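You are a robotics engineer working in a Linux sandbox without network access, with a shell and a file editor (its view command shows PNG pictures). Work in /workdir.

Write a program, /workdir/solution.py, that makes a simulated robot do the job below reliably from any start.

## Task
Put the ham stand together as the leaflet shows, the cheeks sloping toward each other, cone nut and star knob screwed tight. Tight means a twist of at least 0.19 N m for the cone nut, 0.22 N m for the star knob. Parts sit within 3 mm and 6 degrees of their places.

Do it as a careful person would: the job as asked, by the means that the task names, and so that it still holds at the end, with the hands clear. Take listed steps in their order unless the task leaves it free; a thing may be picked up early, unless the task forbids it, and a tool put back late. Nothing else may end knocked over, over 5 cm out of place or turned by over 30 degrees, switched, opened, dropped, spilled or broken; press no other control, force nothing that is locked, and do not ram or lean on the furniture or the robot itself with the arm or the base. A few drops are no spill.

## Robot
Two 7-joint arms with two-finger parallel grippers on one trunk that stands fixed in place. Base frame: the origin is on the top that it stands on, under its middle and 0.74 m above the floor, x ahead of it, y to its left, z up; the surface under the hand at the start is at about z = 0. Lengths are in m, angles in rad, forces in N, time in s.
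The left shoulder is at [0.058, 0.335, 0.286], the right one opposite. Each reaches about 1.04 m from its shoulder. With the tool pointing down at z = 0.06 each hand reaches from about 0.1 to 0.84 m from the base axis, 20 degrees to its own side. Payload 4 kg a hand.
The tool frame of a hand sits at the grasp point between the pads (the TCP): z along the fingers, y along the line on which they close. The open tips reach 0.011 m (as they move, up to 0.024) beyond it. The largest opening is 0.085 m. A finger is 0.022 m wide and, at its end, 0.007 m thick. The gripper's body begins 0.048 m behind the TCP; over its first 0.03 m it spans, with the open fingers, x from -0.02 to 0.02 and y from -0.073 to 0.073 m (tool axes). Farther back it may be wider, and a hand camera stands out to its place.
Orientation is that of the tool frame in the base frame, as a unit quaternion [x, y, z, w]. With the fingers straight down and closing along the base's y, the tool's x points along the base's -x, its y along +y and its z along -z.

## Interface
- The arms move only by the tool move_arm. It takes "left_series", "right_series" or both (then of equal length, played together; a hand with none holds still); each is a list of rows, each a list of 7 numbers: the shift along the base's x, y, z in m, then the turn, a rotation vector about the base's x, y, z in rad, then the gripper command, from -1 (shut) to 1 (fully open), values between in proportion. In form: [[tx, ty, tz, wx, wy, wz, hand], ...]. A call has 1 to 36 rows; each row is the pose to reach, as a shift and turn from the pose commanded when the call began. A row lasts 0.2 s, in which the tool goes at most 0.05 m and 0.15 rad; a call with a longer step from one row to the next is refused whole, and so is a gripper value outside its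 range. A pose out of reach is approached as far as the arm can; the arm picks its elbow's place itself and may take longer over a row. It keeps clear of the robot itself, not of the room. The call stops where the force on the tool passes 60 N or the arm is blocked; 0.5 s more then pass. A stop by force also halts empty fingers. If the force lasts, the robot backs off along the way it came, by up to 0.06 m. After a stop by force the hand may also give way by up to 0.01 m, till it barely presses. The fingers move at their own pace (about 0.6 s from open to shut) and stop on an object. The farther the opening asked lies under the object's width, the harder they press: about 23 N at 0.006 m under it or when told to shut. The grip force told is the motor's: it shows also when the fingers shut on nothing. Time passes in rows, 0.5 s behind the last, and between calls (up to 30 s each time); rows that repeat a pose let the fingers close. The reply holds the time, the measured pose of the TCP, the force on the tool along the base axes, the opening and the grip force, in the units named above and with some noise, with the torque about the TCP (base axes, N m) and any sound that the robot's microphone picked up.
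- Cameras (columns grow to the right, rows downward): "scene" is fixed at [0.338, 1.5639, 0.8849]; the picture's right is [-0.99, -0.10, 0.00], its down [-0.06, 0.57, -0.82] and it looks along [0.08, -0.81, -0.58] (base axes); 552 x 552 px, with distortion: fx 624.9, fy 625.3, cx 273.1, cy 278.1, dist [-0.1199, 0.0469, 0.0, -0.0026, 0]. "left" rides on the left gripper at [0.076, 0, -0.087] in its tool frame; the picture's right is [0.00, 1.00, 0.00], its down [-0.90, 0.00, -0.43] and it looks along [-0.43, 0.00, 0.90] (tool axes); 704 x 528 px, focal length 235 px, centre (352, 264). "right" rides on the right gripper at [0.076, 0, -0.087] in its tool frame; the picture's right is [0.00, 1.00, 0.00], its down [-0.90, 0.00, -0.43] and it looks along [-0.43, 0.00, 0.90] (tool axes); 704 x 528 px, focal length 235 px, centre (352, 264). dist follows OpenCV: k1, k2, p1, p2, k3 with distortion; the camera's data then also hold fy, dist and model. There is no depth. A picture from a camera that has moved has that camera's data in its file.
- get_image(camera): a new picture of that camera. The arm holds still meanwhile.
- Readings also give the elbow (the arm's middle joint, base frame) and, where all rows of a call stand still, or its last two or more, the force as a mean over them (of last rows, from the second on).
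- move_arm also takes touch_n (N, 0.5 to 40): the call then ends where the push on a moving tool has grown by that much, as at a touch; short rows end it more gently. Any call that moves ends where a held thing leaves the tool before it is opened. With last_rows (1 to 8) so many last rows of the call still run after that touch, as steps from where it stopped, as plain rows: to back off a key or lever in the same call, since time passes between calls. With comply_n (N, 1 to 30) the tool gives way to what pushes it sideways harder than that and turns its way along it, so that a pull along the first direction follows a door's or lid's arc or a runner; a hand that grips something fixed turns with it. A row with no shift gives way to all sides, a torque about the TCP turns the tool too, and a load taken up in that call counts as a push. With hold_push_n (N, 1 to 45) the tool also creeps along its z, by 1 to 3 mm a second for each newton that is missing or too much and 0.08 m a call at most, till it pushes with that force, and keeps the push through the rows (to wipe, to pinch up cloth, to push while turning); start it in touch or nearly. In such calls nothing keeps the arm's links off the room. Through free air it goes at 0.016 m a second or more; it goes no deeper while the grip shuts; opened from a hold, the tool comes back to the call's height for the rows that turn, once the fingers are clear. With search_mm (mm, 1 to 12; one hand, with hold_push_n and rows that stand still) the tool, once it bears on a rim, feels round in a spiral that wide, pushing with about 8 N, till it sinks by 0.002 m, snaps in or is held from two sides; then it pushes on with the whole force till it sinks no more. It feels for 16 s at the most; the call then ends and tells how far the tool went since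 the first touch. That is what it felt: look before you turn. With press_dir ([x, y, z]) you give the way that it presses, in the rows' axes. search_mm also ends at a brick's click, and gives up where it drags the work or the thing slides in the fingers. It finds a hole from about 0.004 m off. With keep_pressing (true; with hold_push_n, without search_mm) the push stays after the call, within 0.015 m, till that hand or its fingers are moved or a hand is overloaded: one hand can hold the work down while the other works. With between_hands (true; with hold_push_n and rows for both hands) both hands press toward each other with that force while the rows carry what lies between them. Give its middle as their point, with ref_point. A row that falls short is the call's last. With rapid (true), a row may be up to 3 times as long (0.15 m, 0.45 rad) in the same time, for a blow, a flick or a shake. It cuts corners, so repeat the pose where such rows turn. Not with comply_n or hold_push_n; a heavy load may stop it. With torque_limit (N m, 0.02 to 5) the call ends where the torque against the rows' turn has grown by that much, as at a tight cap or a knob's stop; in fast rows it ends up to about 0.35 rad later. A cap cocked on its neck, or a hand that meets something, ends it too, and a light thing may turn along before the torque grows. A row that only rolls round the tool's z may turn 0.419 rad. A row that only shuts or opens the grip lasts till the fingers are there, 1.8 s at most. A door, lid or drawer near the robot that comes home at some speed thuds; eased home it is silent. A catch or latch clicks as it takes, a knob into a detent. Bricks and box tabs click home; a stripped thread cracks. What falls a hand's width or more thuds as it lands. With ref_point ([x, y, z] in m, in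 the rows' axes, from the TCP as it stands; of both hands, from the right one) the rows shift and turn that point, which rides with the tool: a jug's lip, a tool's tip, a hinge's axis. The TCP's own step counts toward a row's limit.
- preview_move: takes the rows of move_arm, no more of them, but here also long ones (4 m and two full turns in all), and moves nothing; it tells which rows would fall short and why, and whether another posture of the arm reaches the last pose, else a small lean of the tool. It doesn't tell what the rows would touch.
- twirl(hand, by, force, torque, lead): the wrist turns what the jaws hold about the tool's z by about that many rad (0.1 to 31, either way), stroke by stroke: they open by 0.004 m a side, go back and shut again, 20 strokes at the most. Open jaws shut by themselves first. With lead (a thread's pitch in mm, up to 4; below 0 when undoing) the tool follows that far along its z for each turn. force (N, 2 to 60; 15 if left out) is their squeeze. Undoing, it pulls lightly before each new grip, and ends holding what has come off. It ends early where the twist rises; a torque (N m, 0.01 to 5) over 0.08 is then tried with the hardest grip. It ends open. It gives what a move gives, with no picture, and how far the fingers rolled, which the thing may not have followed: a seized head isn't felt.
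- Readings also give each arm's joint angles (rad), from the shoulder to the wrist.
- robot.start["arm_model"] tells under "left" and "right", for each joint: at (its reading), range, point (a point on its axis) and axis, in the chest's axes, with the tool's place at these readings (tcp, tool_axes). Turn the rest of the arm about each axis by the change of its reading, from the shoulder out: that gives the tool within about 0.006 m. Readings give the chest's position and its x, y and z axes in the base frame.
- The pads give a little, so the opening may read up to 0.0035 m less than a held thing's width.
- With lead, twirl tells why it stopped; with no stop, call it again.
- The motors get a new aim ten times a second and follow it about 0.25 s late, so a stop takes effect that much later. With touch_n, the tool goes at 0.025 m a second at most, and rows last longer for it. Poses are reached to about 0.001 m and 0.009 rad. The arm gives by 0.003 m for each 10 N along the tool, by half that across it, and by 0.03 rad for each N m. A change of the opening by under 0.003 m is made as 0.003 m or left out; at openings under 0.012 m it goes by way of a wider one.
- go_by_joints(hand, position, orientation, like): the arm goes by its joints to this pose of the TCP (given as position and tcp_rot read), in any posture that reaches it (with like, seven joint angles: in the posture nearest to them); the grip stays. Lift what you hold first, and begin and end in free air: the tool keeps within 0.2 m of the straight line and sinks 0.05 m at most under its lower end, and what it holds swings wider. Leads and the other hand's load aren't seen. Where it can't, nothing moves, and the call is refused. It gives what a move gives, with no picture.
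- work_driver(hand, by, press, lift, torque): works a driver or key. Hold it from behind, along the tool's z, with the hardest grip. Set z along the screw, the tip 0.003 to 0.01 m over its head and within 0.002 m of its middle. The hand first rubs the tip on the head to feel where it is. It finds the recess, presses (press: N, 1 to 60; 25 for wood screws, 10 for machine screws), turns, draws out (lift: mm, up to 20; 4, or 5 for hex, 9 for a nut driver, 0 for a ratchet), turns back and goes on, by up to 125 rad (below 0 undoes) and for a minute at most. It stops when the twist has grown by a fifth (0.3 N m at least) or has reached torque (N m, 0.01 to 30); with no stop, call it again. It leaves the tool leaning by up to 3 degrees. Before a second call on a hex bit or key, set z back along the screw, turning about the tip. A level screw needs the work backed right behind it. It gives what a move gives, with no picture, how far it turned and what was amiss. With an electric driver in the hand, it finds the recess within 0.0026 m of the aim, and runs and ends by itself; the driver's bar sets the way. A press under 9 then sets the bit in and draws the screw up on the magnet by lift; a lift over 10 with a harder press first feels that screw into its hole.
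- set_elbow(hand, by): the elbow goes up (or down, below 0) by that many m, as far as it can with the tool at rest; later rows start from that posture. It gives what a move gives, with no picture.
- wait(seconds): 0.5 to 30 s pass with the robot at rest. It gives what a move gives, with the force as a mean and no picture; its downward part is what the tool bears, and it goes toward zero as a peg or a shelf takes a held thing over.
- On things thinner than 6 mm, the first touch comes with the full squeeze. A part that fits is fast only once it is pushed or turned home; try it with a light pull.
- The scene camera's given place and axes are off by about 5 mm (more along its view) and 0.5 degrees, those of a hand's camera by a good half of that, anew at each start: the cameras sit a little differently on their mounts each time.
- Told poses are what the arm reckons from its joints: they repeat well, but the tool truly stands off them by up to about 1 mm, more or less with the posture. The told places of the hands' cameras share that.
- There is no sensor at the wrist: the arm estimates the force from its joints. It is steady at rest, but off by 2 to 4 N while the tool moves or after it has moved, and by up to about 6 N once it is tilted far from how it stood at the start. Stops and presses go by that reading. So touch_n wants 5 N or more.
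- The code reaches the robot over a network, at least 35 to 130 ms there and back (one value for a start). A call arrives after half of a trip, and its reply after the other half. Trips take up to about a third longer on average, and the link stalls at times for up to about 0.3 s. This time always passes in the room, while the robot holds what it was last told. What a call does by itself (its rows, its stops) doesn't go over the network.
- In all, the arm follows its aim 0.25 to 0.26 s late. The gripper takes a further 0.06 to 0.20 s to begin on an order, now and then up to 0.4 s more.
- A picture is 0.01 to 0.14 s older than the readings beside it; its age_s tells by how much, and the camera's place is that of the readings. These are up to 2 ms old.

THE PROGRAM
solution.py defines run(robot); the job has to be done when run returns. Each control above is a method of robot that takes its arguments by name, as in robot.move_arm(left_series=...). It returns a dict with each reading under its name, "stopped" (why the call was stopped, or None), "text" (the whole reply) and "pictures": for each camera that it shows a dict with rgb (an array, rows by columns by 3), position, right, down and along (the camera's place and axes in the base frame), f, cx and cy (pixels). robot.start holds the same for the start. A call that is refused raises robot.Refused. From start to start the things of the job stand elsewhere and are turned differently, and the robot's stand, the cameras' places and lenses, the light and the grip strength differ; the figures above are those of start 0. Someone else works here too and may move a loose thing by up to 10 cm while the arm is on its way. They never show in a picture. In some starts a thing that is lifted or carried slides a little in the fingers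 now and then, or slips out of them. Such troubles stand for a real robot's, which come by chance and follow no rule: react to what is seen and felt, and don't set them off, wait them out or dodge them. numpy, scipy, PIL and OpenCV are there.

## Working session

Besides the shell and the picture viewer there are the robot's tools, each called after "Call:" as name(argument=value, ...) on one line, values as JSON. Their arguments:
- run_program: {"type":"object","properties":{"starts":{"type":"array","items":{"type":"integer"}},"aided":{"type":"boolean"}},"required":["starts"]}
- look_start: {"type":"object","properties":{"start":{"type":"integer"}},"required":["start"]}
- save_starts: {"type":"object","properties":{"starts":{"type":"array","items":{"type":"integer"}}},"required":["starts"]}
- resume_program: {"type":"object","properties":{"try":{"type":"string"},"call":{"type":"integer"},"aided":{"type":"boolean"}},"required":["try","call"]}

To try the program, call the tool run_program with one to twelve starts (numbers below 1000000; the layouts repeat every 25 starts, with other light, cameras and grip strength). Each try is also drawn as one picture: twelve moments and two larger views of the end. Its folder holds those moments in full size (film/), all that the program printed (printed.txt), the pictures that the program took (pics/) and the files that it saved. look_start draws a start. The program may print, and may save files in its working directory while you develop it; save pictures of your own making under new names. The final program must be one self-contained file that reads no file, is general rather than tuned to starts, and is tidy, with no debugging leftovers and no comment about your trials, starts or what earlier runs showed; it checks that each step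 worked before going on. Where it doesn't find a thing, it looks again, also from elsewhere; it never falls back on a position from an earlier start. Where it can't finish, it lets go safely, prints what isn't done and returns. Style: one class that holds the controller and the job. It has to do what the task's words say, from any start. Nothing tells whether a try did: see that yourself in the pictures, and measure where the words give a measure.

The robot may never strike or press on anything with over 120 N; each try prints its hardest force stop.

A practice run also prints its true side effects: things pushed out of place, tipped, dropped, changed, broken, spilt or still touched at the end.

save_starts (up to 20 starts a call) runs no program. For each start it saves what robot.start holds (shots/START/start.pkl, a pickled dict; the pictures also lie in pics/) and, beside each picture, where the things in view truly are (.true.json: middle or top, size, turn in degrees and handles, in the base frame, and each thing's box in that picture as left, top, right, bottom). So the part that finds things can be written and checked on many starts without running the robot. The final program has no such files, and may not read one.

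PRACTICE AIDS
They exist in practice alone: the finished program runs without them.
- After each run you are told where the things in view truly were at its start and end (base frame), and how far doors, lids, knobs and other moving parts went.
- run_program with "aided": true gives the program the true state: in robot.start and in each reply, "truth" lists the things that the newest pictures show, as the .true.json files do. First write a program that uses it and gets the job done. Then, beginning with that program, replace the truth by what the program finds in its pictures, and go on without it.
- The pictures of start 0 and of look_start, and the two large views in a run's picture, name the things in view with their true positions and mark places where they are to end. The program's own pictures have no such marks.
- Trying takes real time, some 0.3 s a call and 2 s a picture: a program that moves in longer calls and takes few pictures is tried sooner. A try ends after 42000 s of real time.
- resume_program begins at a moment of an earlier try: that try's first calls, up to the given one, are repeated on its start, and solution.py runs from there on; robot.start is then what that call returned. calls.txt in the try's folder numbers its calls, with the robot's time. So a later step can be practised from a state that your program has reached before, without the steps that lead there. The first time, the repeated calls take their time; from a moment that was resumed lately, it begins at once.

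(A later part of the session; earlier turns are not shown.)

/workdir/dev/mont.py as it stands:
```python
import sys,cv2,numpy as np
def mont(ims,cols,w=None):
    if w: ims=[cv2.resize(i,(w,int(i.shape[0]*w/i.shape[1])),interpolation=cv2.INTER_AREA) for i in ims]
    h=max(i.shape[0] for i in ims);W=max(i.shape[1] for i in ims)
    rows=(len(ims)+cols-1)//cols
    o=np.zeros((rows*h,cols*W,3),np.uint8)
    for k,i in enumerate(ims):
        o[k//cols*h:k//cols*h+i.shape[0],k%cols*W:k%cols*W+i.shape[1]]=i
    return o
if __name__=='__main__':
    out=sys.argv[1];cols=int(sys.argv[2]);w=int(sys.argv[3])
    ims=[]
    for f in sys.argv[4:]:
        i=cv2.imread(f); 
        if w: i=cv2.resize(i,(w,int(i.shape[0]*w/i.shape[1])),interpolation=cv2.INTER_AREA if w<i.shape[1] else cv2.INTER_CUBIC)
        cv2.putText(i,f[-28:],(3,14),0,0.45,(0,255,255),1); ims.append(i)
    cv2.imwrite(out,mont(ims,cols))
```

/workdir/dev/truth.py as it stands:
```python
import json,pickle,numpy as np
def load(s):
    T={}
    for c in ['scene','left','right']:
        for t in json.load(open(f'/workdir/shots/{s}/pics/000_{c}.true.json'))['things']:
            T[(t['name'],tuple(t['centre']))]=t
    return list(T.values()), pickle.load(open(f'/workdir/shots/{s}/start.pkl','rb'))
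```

View /workdir/v/a.png

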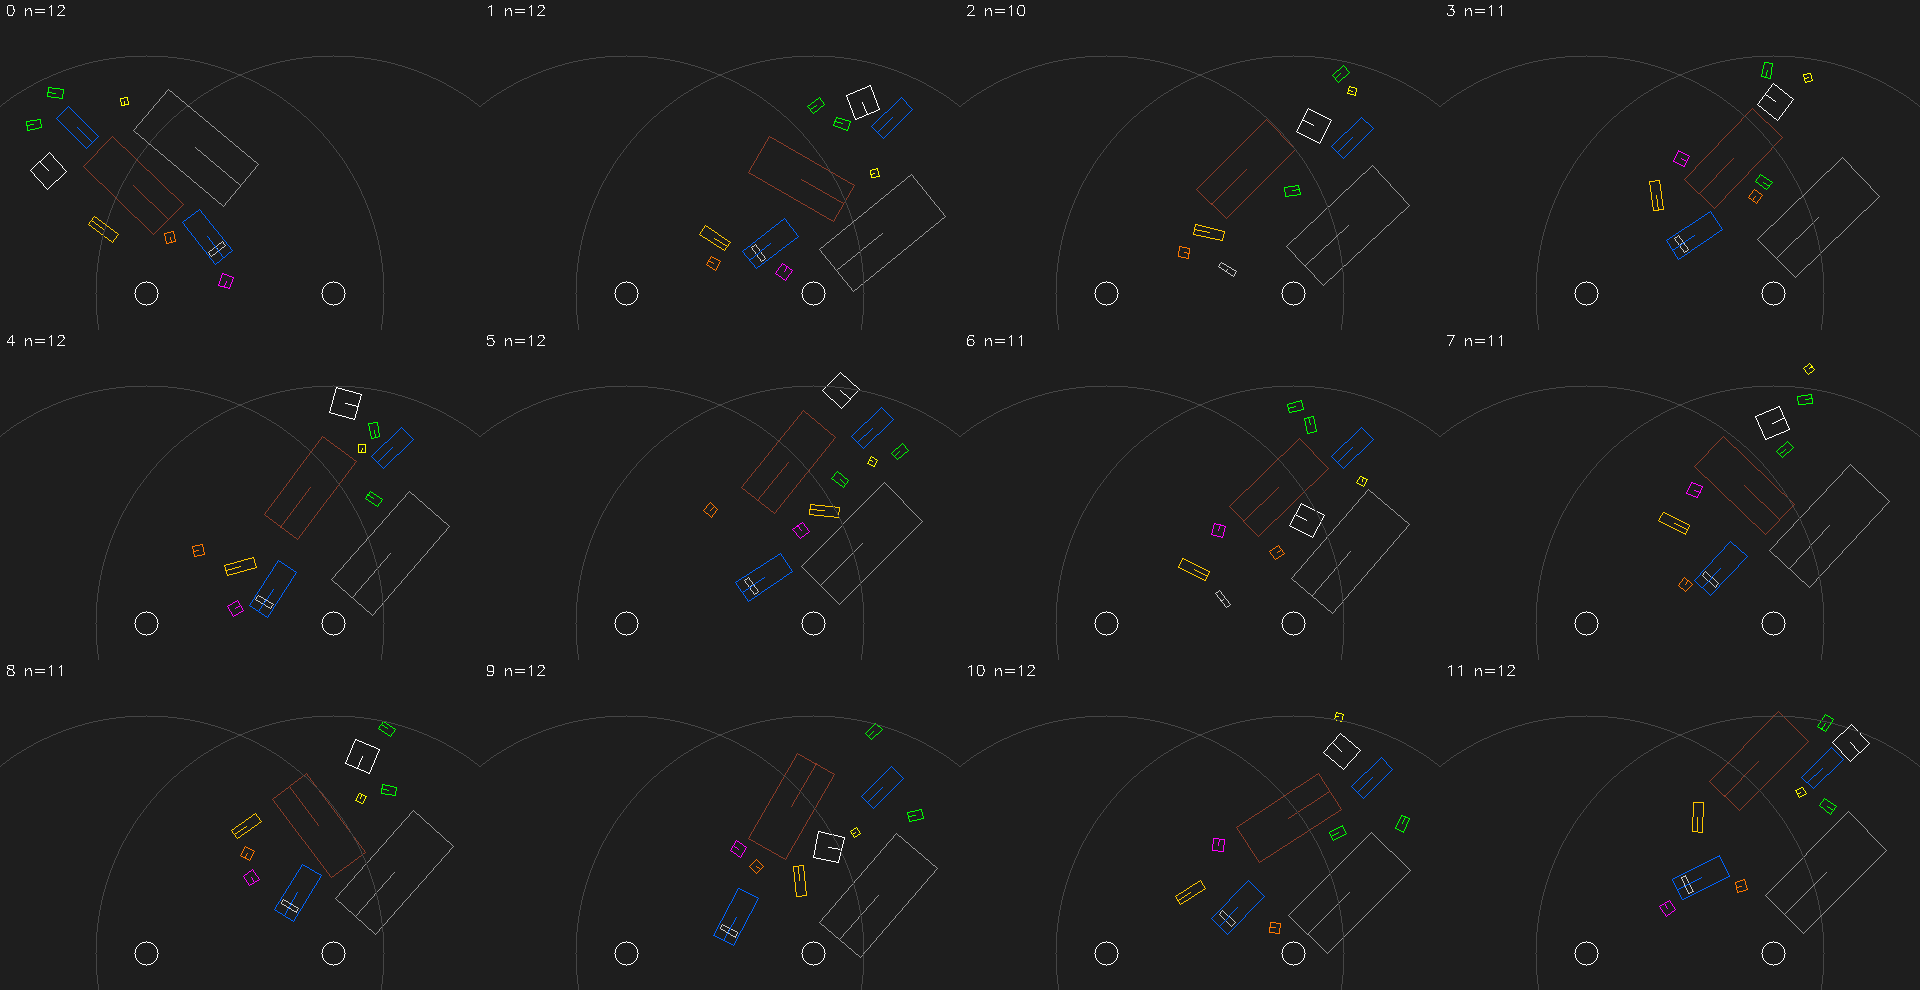

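View /workdir/v/b.png

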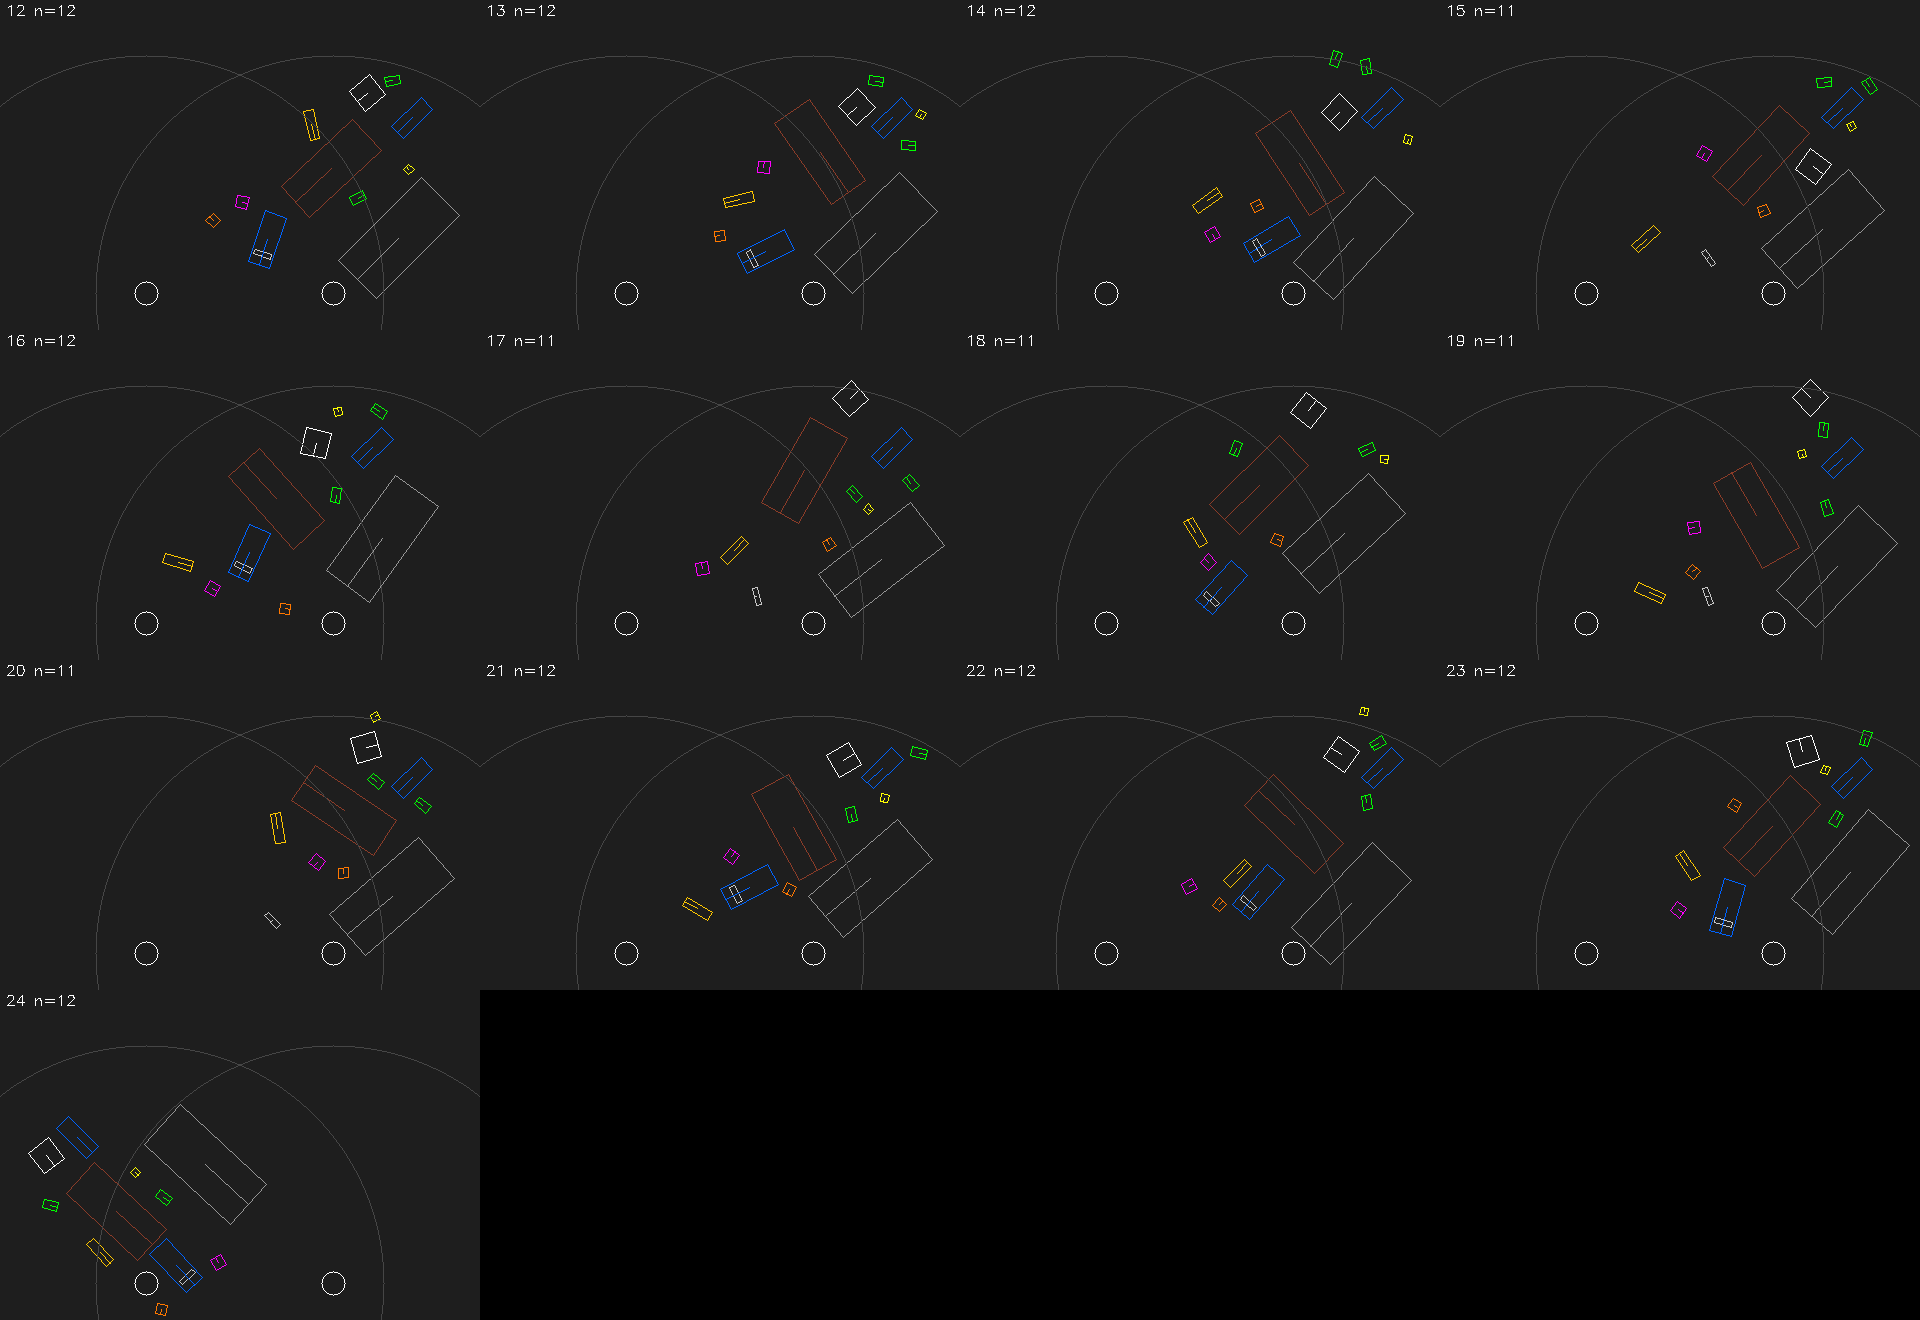

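Call:
look_start(start=24)

```text
clock: 0.0
left_position: [0.3728, 0.4379, 0.3512]
left_tcp_rot: [0.0, 1.0, 0.0, 0.0]
left_wrist_force: [0.0, 0.0, 0.0]
left_wrist_torque: [0.0, 0.0, 0.0]
left_gripper_width: 0.0853
left_grasp_force: 0.1
left_joint angles: [0.035, 0.04, 0.393, 1.679, -0.016, 1.426, -2.782]
left_elbow: [0.079, 0.3351, 0.706]
right_position: [0.3757, 0.0164, 0.2683]
right_tcp_rot: [0.0, 1.0, 0.0, 0.0]
right_wrist_force: [0.0, 0.0, 0.0]
right_wrist_torque: [0.0, 0.0, 0.0]
right_gripper_width: 0.0853
right_grasp_force: 0.1
right_joint angles: [0.813, 0.414, -0.023, 1.461, 0.009, 1.269, 2.304]
right_elbow: [0.18, -0.211, 0.6708]
chest position: [0.0001, 0.0001, 0.2856]
chest axes: [[1.0, 0.0, 0.0], [0.0, 1.0, 0.0], [0.0, 0.0, 1.0]]
pictures: runs/003_start24/pics/000_scene.png, runs/003_start24/pics/000_right.png, runs/003_start24/pics/000_left.png
```

```bash
cd /workdir; python3 dev/mont.py v/a.png 3 0 shots/{1,5,7}/pics/000_{right,left}.png; python3 - <<'E'
import sys;sys.path.insert(0,'dev')
from truth import *
for s in [24,7,11,22]:
  print(s)
  for t in load(s)[0]: print('  ',t['name'],t['centre'],t['size'],t['yaw'],t['tilt'])
E
```

```text
24
   ham stand board [0.317, 0.442, 0.02] [0.35, 0.15, 0.04] -133.0 0
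   stand post [-0.035, 0.28, 0.1] [0.036, 0.036, 0.2] 168.0 0
   stand arm [0.17, 0.5, 0.009] [0.106, 0.036, 0.018] -137.0 0
   hoof rest [0.082, 0.189, 0.049] [0.018, 0.062, 0.078] -136.0 0
   side cheek [0.338, 0.677, 0.039] [0.052, 0.032, 0.078] -104.0 0
   side cheek [0.366, 0.273, 0.039] [0.052, 0.032, 0.078] -127.0 0
   steel dish [0.515, 0.692, 0.008] [0.092, 0.092, 0.016] -142.0 0
   cone nut [0.455, 0.373, 0.014] [0.027, 0.027, 0.04] -131.0 90
   star knob [0.135, 0.076, 0.014] [0.042, 0.042, 0.028] 30.0 0
   leaflet [0.484, 0.123, 0.133] [0.42, 0.193, 0.265] -133.0 0
   parts block [0.122, 0.227, 0.013] [0.19, 0.08, 0.026] -136.0 0
   cheek holder [0.58, 0.58, 0.013] [0.15, 0.06, 0.026] -135.0 0
7
   ham stand board [0.551, -0.23, 0.02] [0.35, 0.15, 0.04] -134.0 0
   stand post [0.197, -0.019, 0.1] [0.036, 0.036, 0.2] -40.0 0
   stand arm [0.417, 0.021, 0.009] [0.106, 0.036, 0.018] -117.0 0
   hoof rest [0.216, -0.109, 0.049] [0.018, 0.062, 0.078] 137.0 0
   side cheek [0.858, -0.447, 0.039] [0.052, 0.032, 0.078] -84.0 0
   side cheek [0.68, -0.375, 0.039] [0.052, 0.032, 0.078] 134.0 0
   steel dish [0.775, -0.33, 0.008] [0.092, 0.092, 0.016] -67.0 0
   cone nut [0.968, -0.461, 0.014] [0.027, 0.027, 0.04] -52.0 90
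   star knob [0.535, -0.052, 0.014] [0.042, 0.042, 0.028] -112.0 0
   leaflet [0.408, -0.535, 0.133] [0.42, 0.193, 0.265] 137.0 0
   parts block [0.256, -0.146, 0.013] [0.19, 0.08, 0.026] 137.0 0
11
   ham stand board [0.745, -0.282, 0.02] [0.35, 0.15, 0.04] 135.0 0
   stand post [0.3, -0.219, 0.1] [0.036, 0.036, 0.2] 104.0 0
   stand arm [0.546, -0.064, 0.009] [0.106, 0.036, 0.018] 178.0 0
   hoof rest [0.306, -0.026, 0.049] [0.018, 0.062, 0.078] 116.0 0
   side cheek [0.585, -0.527, 0.039] [0.052, 0.032, 0.078] -125.0 0
   side cheek [0.881, -0.52, 0.039] [0.052, 0.032, 0.078] 146.0 0
   steel dish [0.811, -0.61, 0.008] [0.092, 0.092, 0.016] -136.0 0
   cone nut [0.635, -0.432, 0.014] [0.027, 0.027, 0.04] 121.0 90
   star knob [0.22, 0.044, 0.014] [0.042, 0.042, 0.028] 35.0 0
   leaflet [0.348, -0.522, 0.133] [0.42, 0.193, 0.265] 135.0 0
   parts block [0.33, -0.075, 0.013] [0.19, 0.08, 0.026] 116.0 0
   cheek holder [0.721, -0.509, 0.013] [0.15, 0.06, 0.026] 135.0 0
22
   ham stand board [0.521, -0.336, 0.02] [0.35, 0.15, 0.04] 46.0 0
   stand post [0.233, -0.069, 0.1] [0.036, 0.036, 0.2] -43.0 0
   stand arm [0.345, -0.133, 0.009] [0.106, 0.036, 0.018] -45.0 0
   hoof rest [0.238, -0.174, 0.049] [0.018, 0.062, 0.078] 139.0 0
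   side cheek [0.598, -0.596, 0.039] [0.052, 0.032, 0.078] 10.0 0
   side cheek [0.81, -0.636, 0.039] [0.052, 0.032, 0.078] 122.0 0
   steel dish [0.769, -0.505, 0.008] [0.092, 0.092, 0.016] 55.0 0
   cone nut [0.923, -0.586, 0.014] [0.027, 0.027, 0.04] -11.0 90
   star knob [0.298, 0.039, 0.014] [0.042, 0.042, 0.028] -60.0 0
   parts block [0.279, -0.21, 0.013] [0.19, 0.08, 0.026] 139.0 0
   leaflet [0.236, -0.541, 0.133] [0.42, 0.193, 0.265] 136.0 0
   cheek holder [0.721, -0.651, 0.013] [0.15, 0.06, 0.026] 135.0 0
```

View /workdir/v/a.png

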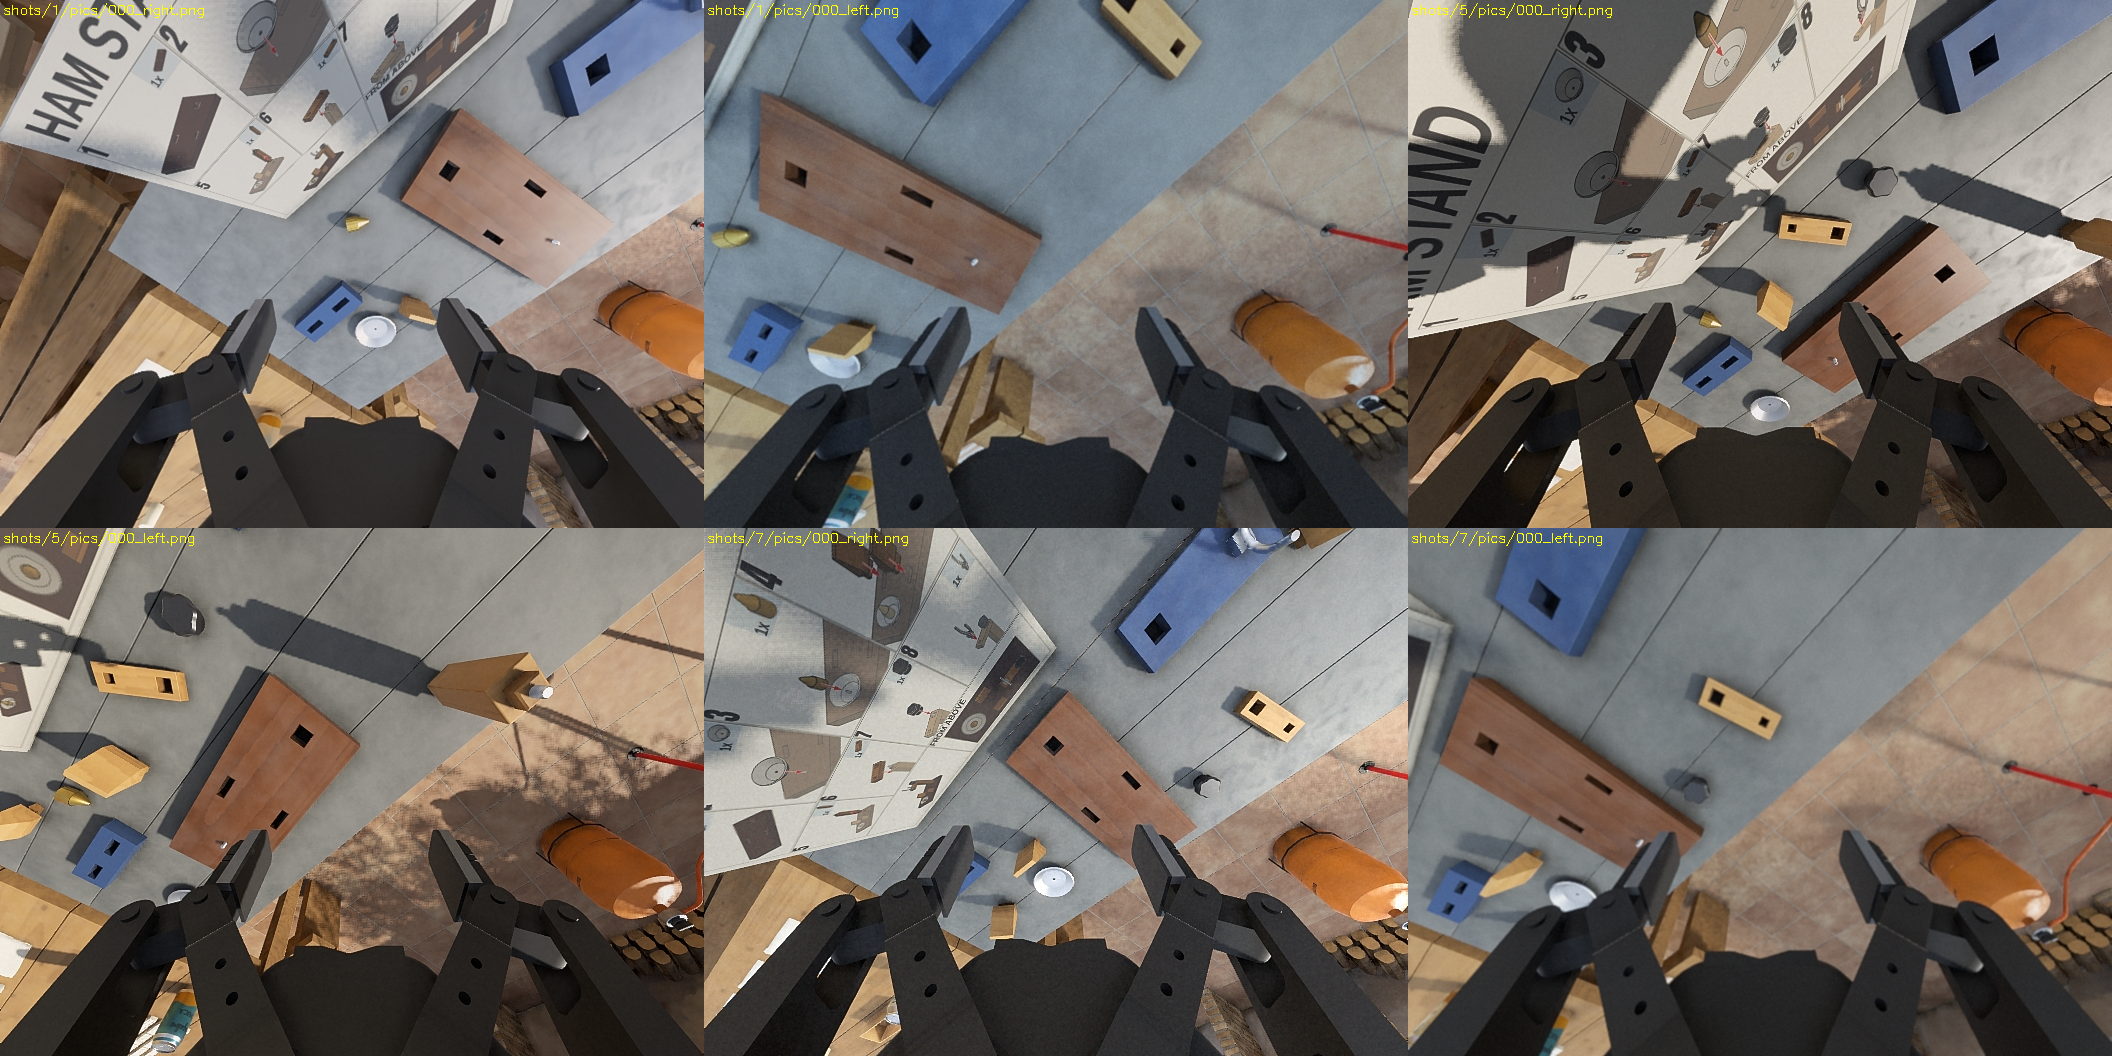

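```bash
cd /workdir; python3 dev/mont.py v/a.png 2 900 runs/003_start24/pics/000_{scene,left,right}.png shots/24/pics/000_scene.png; ls runs
```

```text
003_start24
```

View /workdir/v/a.png

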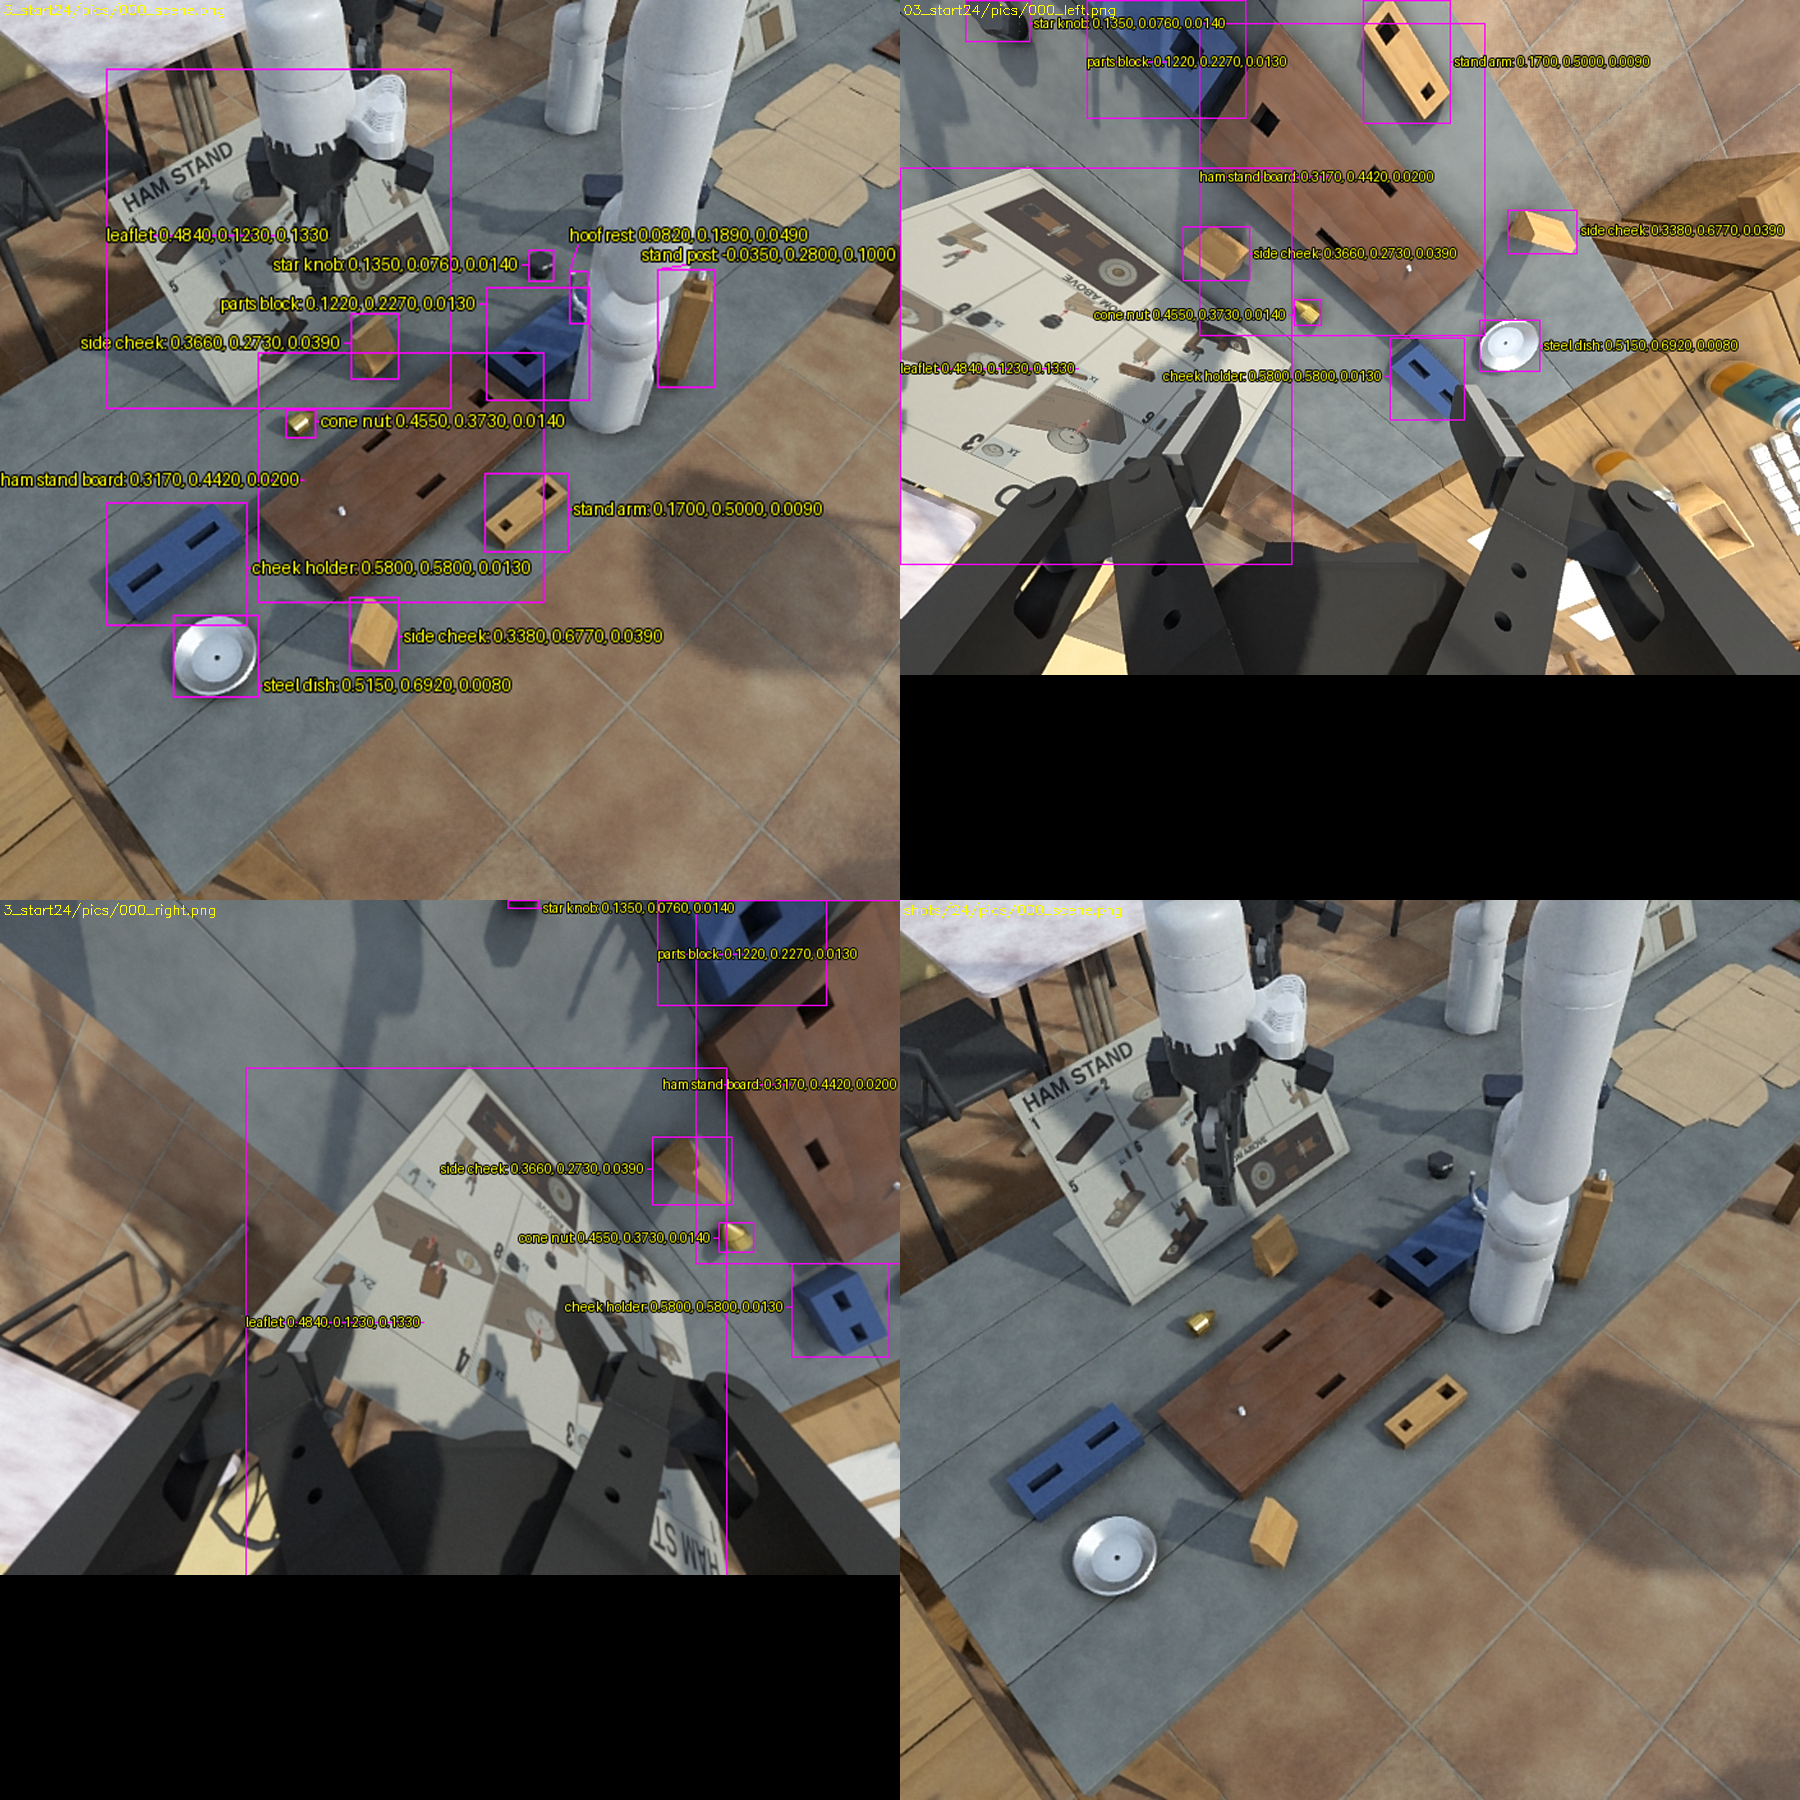

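```bash
cd /workdir; cat > dev/base.py <<'E'
import numpy as np, cv2, pickle, time
from scipy.spatial.transform import Rotation as Rot
CAM_P=np.array([0.076,0,-0.087]); 
_a=np.array([-0.428,0,0.9038]);_r=np.array([0,1.,0]);_d=np.cross(_a,_r)
CAM_R=np.column_stack([_r,_d,_a])
def down(yaw):
    "tool down, closing line at yaw+90deg"
    return Rot.from_euler('z',yaw).as_matrix()@np.diag([-1.,1,-1])
def look_pose(eye,target,up=(0,0,1),off=0.35):
    eye=np.array(eye,float);a=np.array(target,float)-eye;a/=np.linalg.norm(a)
    r=np.cross(a,up);r/=np.linalg.norm(r);d=np.cross(a,r)
    C=np.column_stack([r,d,a])@Rot.from_rotvec([-off,0,0]).as_matrix()
    R=C@CAM_R.T
    return eye-R@CAM_P,R
class X:
    def __init__(s,robot):
        s.r=robot;s.st=robot.start;s.g={'left':1.,'right':1.}
        s.cmd={h:s.pose(h) for h in('left','right')}
        s.truth=robot.start.get('truth')
    def pose(s,h): return np.array(s.st[h+'_position']),Rot.from_quat(s.st[h+'_tcp_rot']).as_matrix()
    def rows(s,h,p,R,g,step=0.045,astep=0.14):
        p0,R0=s.cmd[h];dp=np.array(p)-p0;w=Rot.from_matrix(R@R0.T).as_rotvec()
        n=int(max(1,np.ceil(np.linalg.norm(dp)/step),np.ceil(np.linalg.norm(w)/astep)))
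        return [[*(dp*k/n),*(w*k/n),g] for k in range(1,n+1)]
    def go(s,h,p,R=None,g=None,step=0.045,astep=0.14,hold=0,show=False,**kw):
        if R is None:R=s.cmd[h][1]
        if g is not None:s.g[h]=g
        while True:
            rows=s.rows(h,p,R,s.g[h],step,astep);rows+=[rows[-1]]*hold
            last=len(rows)<=36;rows=rows[:36]
            s.st=s.r.move_arm(**{h+'_series':[[float(v) for v in r] for r in rows]},**kw)
            p0,R0=s.cmd[h];e=np.array(rows[-1])
            s.cmd[h]=(p0+e[:3],Rot.from_rotvec(e[3:6]).as_matrix()@R0)
            pm,Rm=s.pose(h)
            if show: print(s.st['text'])
            if s.st['stopped'] or np.linalg.norm(pm-s.cmd[h][0])>0.004 or 'hold_push_n' in kw:
                print('  !',h,s.st['stopped'],np.round(pm-s.cmd[h][0],4)); s.cmd[h]=(pm,Rm);return s.st
            if last:return s.st
    def gj(s,h,p,R,**kw):
        s.st=s.r.go_by_joints(hand=h,position=[float(v) for v in p],orientation=[float(v) for v in Rot.from_matrix(R).as_quat()],**kw)
        s.cmd[h]=(np.array(p),R);return s.st
    def pic(s,c):
        r=s.r.get_image(camera=c);s.last=r;return r['pictures'][c]
    def thing(s,n,i=0): return [t for t in s.truth if t['name']==n][i]
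E
cat > dev/e1.py <<'E'
def run(robot):
    x=X(robot)
    print(type(robot.start['truth']),str(robot.start['truth'])[:600])
    print([m for m in dir(robot) if not m.startswith('_')])
    L=x.thing('leaflet');c=np.array(L['centre']);a=np.radians(L['yaw'])
    u=np.array([np.cos(a),np.sin(a),0]);n=np.array([np.sin(a),-np.cos(a),0])
    t=np.radians(30)
    N=n*np.cos(t)+np.array([0,0,np.sin(t)]);V=-n*np.sin(t)+np.array([0,0,np.cos(t)])
    c=c+n*0.02
    h='left'
    x.go('right',[0.25,-0.55,0.55])
    for k,(du,dv,d) in enumerate([(0,0,0.27),(-.13,.06,.19),(0,.06,.19),(.13,.06,.19),(.13,-.03,.19),(0,-.03,.19),(-.13,-.03,.19)]):
        tg=c+u*du+V*dv
        p,R=look_pose(tg+N*d,tg,off=0.25)
        print(p,R)
        try:
            if k==0:
                r=x.gj(h,p+[0,0,.1],R);print(r['text'])
            r=x.go(h,p,R)
            print(r['text'],r['pictures'].keys())
            x.pic(h);print(x.last['text'])
        except robot.Refused as e: print('refused',e)
E
cat dev/base.py dev/e1.py > solution.py
```

```text
(no output)
```

Call:
run_program(starts=[4], aided=true)

```text
start 4: the program ran to its end; ended at 14 s after 14 calls; force stops 0; side effects: none; picture: runs/004_start4/film.png
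truly, at the start (base frame, m): ham stand board middle [0.543, -0.251, 0.02], turned 143.0 degrees; stand post middle [0.319, 0.148, 0.1], turned 98.0 degrees; stand arm middle [0.263, -0.002, 0.009], turned 106.0 degrees; hoof rest middle [0.136, -0.088, 0.049], turned 147.0 degrees; side cheek middle [0.504, -0.477, 0.039], turned 56.0 degrees; side cheek middle [0.749, -0.48, 0.039], turned -171.0 degrees; steel dish middle [0.845, -0.377, 0.008], turned -105.0 degrees; cone nut middle [0.684, -0.436, 0.014], turned 178.0 degrees; star knob middle [0.114, 0.017, 0.014], turned -59.0 degrees; leaflet middle [0.31, -0.539, 0.133], turned 139.0 degrees; parts block middle [0.182, -0.118, 0.013], turned 147.0 degrees; cheek holder middle [0.686, -0.545, 0.013], turned 135.0 degrees
truly, at the end (base frame, m): ham stand board middle [0.543, -0.251, 0.02], turned 143.0 degrees; stand post middle [0.319, 0.148, 0.1], turned 98.0 degrees; stand arm middle [0.263, -0.002, 0.009], turned 106.0 degrees; hoof rest middle [0.136, -0.088, 0.049], turned 147.0 degrees; side cheek middle [0.504, -0.477, 0.039], turned 56.0 degrees; side cheek middle [0.749, -0.48, 0.039], turned -171.0 degrees; steel dish middle [0.845, -0.377, 0.008], turned -105.0 degrees; cone nut middle [0.684, -0.436, 0.014], turned 178.0 degrees; star knob middle [0.114, 0.017, 0.014], turned -59.0 degrees; leaflet middle [0.31, -0.539, 0.133], turned 139.0 degrees; cheek holder middle [0.686, -0.545, 0.013], turned 135.0 degrees; parts block middle [0.182, -0.118, 0.013], turned 147.0 degrees
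ool's z of: [1.745, -5.236]
chest position: [0.0001, 0.0, 0.2859]
chest axes: [[1.0, 0.0, 0.0], [0.0, 1.0, 0.0], [0.0, 0.0, 1.0]] dict_keys([])
taken
[ 0.40315933 -0.43183245  0.10184977] [[-0.21342025 -0.75470958 -0.62038842]
 [-0.24551191  0.65605903 -0.71367524]
 [ 0.94562897  0.         -0.32530647]]
  ! left None [-0.0226  0.0197 -0.    ]
clock: 12.6
left_position: [0.3806, -0.4121, 0.1018]
left_tcp_rot: [-0.341, 0.74, -0.24, -0.528]
left_wrist_force: [2.4, -1.7, -2.6]
left_wrist_torque: [-0.27, 0.29, -1.0]
left_gripper_width: 0.0853
left_grasp_force: 0.0
left_joint angles: [0.791, 1.681, -0.353, 0.024, -0.897, 1.447, 1.663]
left_elbow: [0.359, 0.037, 0.2419]
left hand out of reach, approached as far as the arm can: row 3 (row 3: joint 4 at its end (1 is at the shoulder); short by 0.03 m and 0.0 rad)
right_position: [0.2537, -0.5477, 0.5426]
right_tcp_rot: [-0.001, 1.0, 0.001, 0.0]
right_wrist_force: [-0.8, 1.0, -1.3]
right_wrist_torque: [-0.09, -0.1, 0.15]
right_gripper_width: 0.0853
right_grasp_force: 0.0
right_joint angles: [0.316, 0.012, 1.215, 1.084, -0.014, 2.054, -2.25]
right_elbow: [0.0739, -0.336, 0.706]
left joints allow a turn about the tool's z of: [1.222, -4.712]
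chest position: [0.0001, 0.0, 0.2859]
chest axes: [[1.0, 0.0, 0.0], [0.0, 1.0, 0.0], [0.0, 0.0, 1.0]] dict_keys([])
taken
[ 0.50127158 -0.51712012  0.10184977] [[-0.21342025 -0.75470958 -0.62038842]
 [-0.24551191  0.65605903 -0.71367524]
 [ 0.94562897  0.         -0.32530647]]
  ! left None [-0.1197  0.1039  0.0006]
clock: 13.8
left_position: [0.3816, -0.4132, 0.1024]
left_tcp_rot: [-0.342, 0.74, -0.241, -0.527]
left_wrist_force: [1.7, -1.9, -3.0]
left_wrist_torque: [-0.38, 0.24, -0.98]
left_gripper_width: 0.0853
left_grasp_force: 0.0
left_joint angles: [0.791, 1.681, -0.353, 0.019, -0.895, 1.445, 1.662]
left_elbow: [0.3576, 0.0369, 0.2421]
left hand out of reach, approached as far as the arm can: row 1 (row 1: joint 4 at its end (1 is at the shoulder); short by 0.039 m and 0.0 rad)
right_position: [0.2537, -0.5477, 0.5427]
right_tcp_rot: [-0.001, 1.0, 0.001, 0.0]
right_wrist_force: [-0.8, 1.0, -1.3]
right_wrist_torque: [-0.1, -0.09, 0.15]
right_gripper_width: 0.0853
right_grasp_force: 0.0
right_joint angles: [0.316, 0.012, 1.215, 1.084, -0.014, 2.054, -2.25]
right_elbow: [0.0731, -0.336, 0.7059]
left joints allow a turn about the tool's z of: [1.222, -4.712]
chest position: [0.0001, 0.0, 0.2859]
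chest axes: [[1.0, 0.0, 0.0], [0.0, 1.0, 0.0], [0.0, 0.0, 1.0]] dict_keys([])
taken
```

```bash
cd /workdir; ls runs/004_start4 runs/004_start4/*/; head -c 3500 runs/004_start4/printed.txt; cat runs/004_start4/calls.txt; python3 dev/mont.py v/a.png 3 0 runs/004_start4/pics/0*[1-9]_left.png
```

```text
runs/004_start4:
calls.txt
film
film.png
pics
printed.txt
solution.py

runs/004_start4/film/:
00_0s.png
01_0s.png
02_6s.png
03_6s.png
04_6s.png
05_6s.png
06_13s.png
07_13s.png
08_13s.png
09_13s.png
10_14s.png
11_14s.png

runs/004_start4/pics/:
000_left.json
000_left.png
000_right.json
000_right.png
000_scene.json
000_scene.png
005_left.json
005_left.png
007_left.json
007_left.png
009_left.json
009_left.png
011_left.json
011_left.png
014_left.json
014_left.png
016_left.json
016_left.png
<class 'list'> [{'name': 'ham stand board', 'centre': [0.543, -0.251, 0.02], 'size': [0.35, 0.15, 0.04], 'yaw': 143.0, 'tilt': 0, 'foot_top_z': [0.0, 0.04]}, {'name': 'stand post', 'centre': [0.319, 0.148, 0.1], 'size': [0.036, 0.036, 0.2], 'yaw': 98.0, 'tilt': 0, 'foot_top_z': [0.0, 0.2]}, {'name': 'stand arm', 'centre': [0.263, -0.002, 0.009], 'size': [0.106, 0.036, 0.018], 'yaw': 106.0, 'tilt': 0, 'foot_top_z': [0.0, 0.018]}, {'name': 'hoof rest', 'centre': [0.136, -0.088, 0.049], 'size': [0.018, 0.062, 0.078], 'yaw': 147.0, 'tilt': 0, 'foot_top_z': [0.01, 0.088]}, {'name': 'side cheek', 'centre': [0.504,
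['Refused', 'start']
  ! right None [ 0.0035  0.002  -0.0074]
[ 0.43877155 -0.39086528  0.16783054] [[-0.21342025 -0.75470958 -0.62038842]
 [-0.24551191  0.65605903 -0.71367524]
 [ 0.94562897  0.         -0.32530647]]
refused it found no way there; nothing moved
[ 0.47174892 -0.55108205  0.17979206] [[-0.21342025 -0.75470958 -0.62038842]
 [-0.24551191  0.65605903 -0.71367524]
 [ 0.94562897  0.         -0.32530647]]
  ! left None [-0.0513  0.2773  0.0391]
clock: 5.6
left_position: [0.4204, -0.2738, 0.2189]
left_tcp_rot: [-0.175, 0.938, -0.127, -0.272]
left_wrist_force: [1.4, -1.8, -3.0]
left_wrist_torque: [0.04, 0.56, -0.42]
left_gripper_width: 0.0853
left_grasp_force: 0.1
left_joint angles: [0.778, 1.302, -0.096, 0.033, -0.536, 1.861, 1.822]
left_elbow: [0.353, 0.0489, 0.398]
left hand out of reach, approached as far as the arm can: row 7 (row 7: joint 4 at its end (1 is at the shoulder); short by 0.033 m and 0.087 rad)
right_position: [0.2538, -0.5477, 0.5426]
right_tcp_rot: [-0.001, 1.0, 0.001, 0.0]
right_wrist_force: [-1.0, 0.9, -1.4]
right_wrist_torque: [-0.08, -0.11, 0.14]
right_gripper_width: 0.0853
right_grasp_force: 0.1
right_joint angles: [0.316, 0.012, 1.215, 1.084, -0.014, 2.054, -2.25]
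right_elbow: [0.0741, -0.336, 0.7059]
left joints allow a turn about the tool's z of: [1.222, -4.887]
chest position: [0.0001, 0.0, 0.2859]
chest axes: [[1.0, 0.0, 0.0], [0.0, 1.0, 0.0], [0.0, 0.0, 1.0]] dict_keys([])
taken
[ 0.37363667 -0.46579438  0.17979206] [[-0.21342025 -0.75470958 -0.62038842]
 [-0.24551191  0.65605903 -0.71367524]
 [ 0.94562897  0.         -0.32530647]]
  ! left None [0.0437 0.1822 0.0359]
clock: 6.8
left_position: [0.4173, -0.2836, 0.2157]
left_tcp_rot: [-0.184, 0.93, -0.137, -0.287]
left_wrist_force: [1.7, 0.3, -3.0]
left_wrist_torque: [-0.24, 0.61, -0.23]
left_gripper_width: 0.0853
left_grasp_force: 0.1
left_joint angles: [0.777, 1.316, -0.115, 0.035, -0.553, 1.836, 1.803]
left_elbow: [0.3539, 0.0491, 0.392]
left hand out of reach, approached as far as the arm can: row 1 (row 1: joint 4 at its end (1 is at the shoulder); short by 0.023 m and 0.087 rad)
right_position: [0.2537, -0.5477, 0.5427]
right_tcp_rot: [-0.001, 1.0, 0.001, 0.0]
right_wrist_force: [-1.0, 1.0, -1.3]
right_wrist_torque: [-0.1, -0.12, 0.14]
right_gripper_width: 0.0853
right_grasp_force: 0.0
right_joint angles: [0.316, 0.012, 1.215, 1.084, -0.014, 2.054, -2.25]
right_elbow: [0.073, -0.3361, 0.7061]
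left joints allow a turn about the tool's z of: [1.222, -4.887]
chest position: [0.0001, 0.0, 0.2859]
chest axes: [[1.0, 0.0, 0.0], [0.0, 1.0, 0.0], [0.0, 0.0, 1.0]] dict_keys([])
taken
[ 0.27552443 -0.38050671  0.17979206] [[-0.21342025 -0.75470958 -0.62038842]
 [-0.24551191  0.65605903 -0.71367524]
 [ 0.94562897  0.         -0.32530647]]
clock: 9.1
left_position: [0.275, -0.3802, 0.1799]
left_tcp_rot: [-0.341, 0.74, -0.24, -0.528]
left_wrist_force: 1 2.4 s move_arm
2 5.6 s move_arm
3 5.7 s get_image
4 6.8 s move_arm
5 6.9 s get_image
6 9.1 s move_arm
7 9.2 s get_image
8 10.4 s move_arm
9 10.5 s get_image
10 12.6 s move_arm
11 12.8 s get_image
12 13.8 s move_arm
13 13.9 s get_image
```

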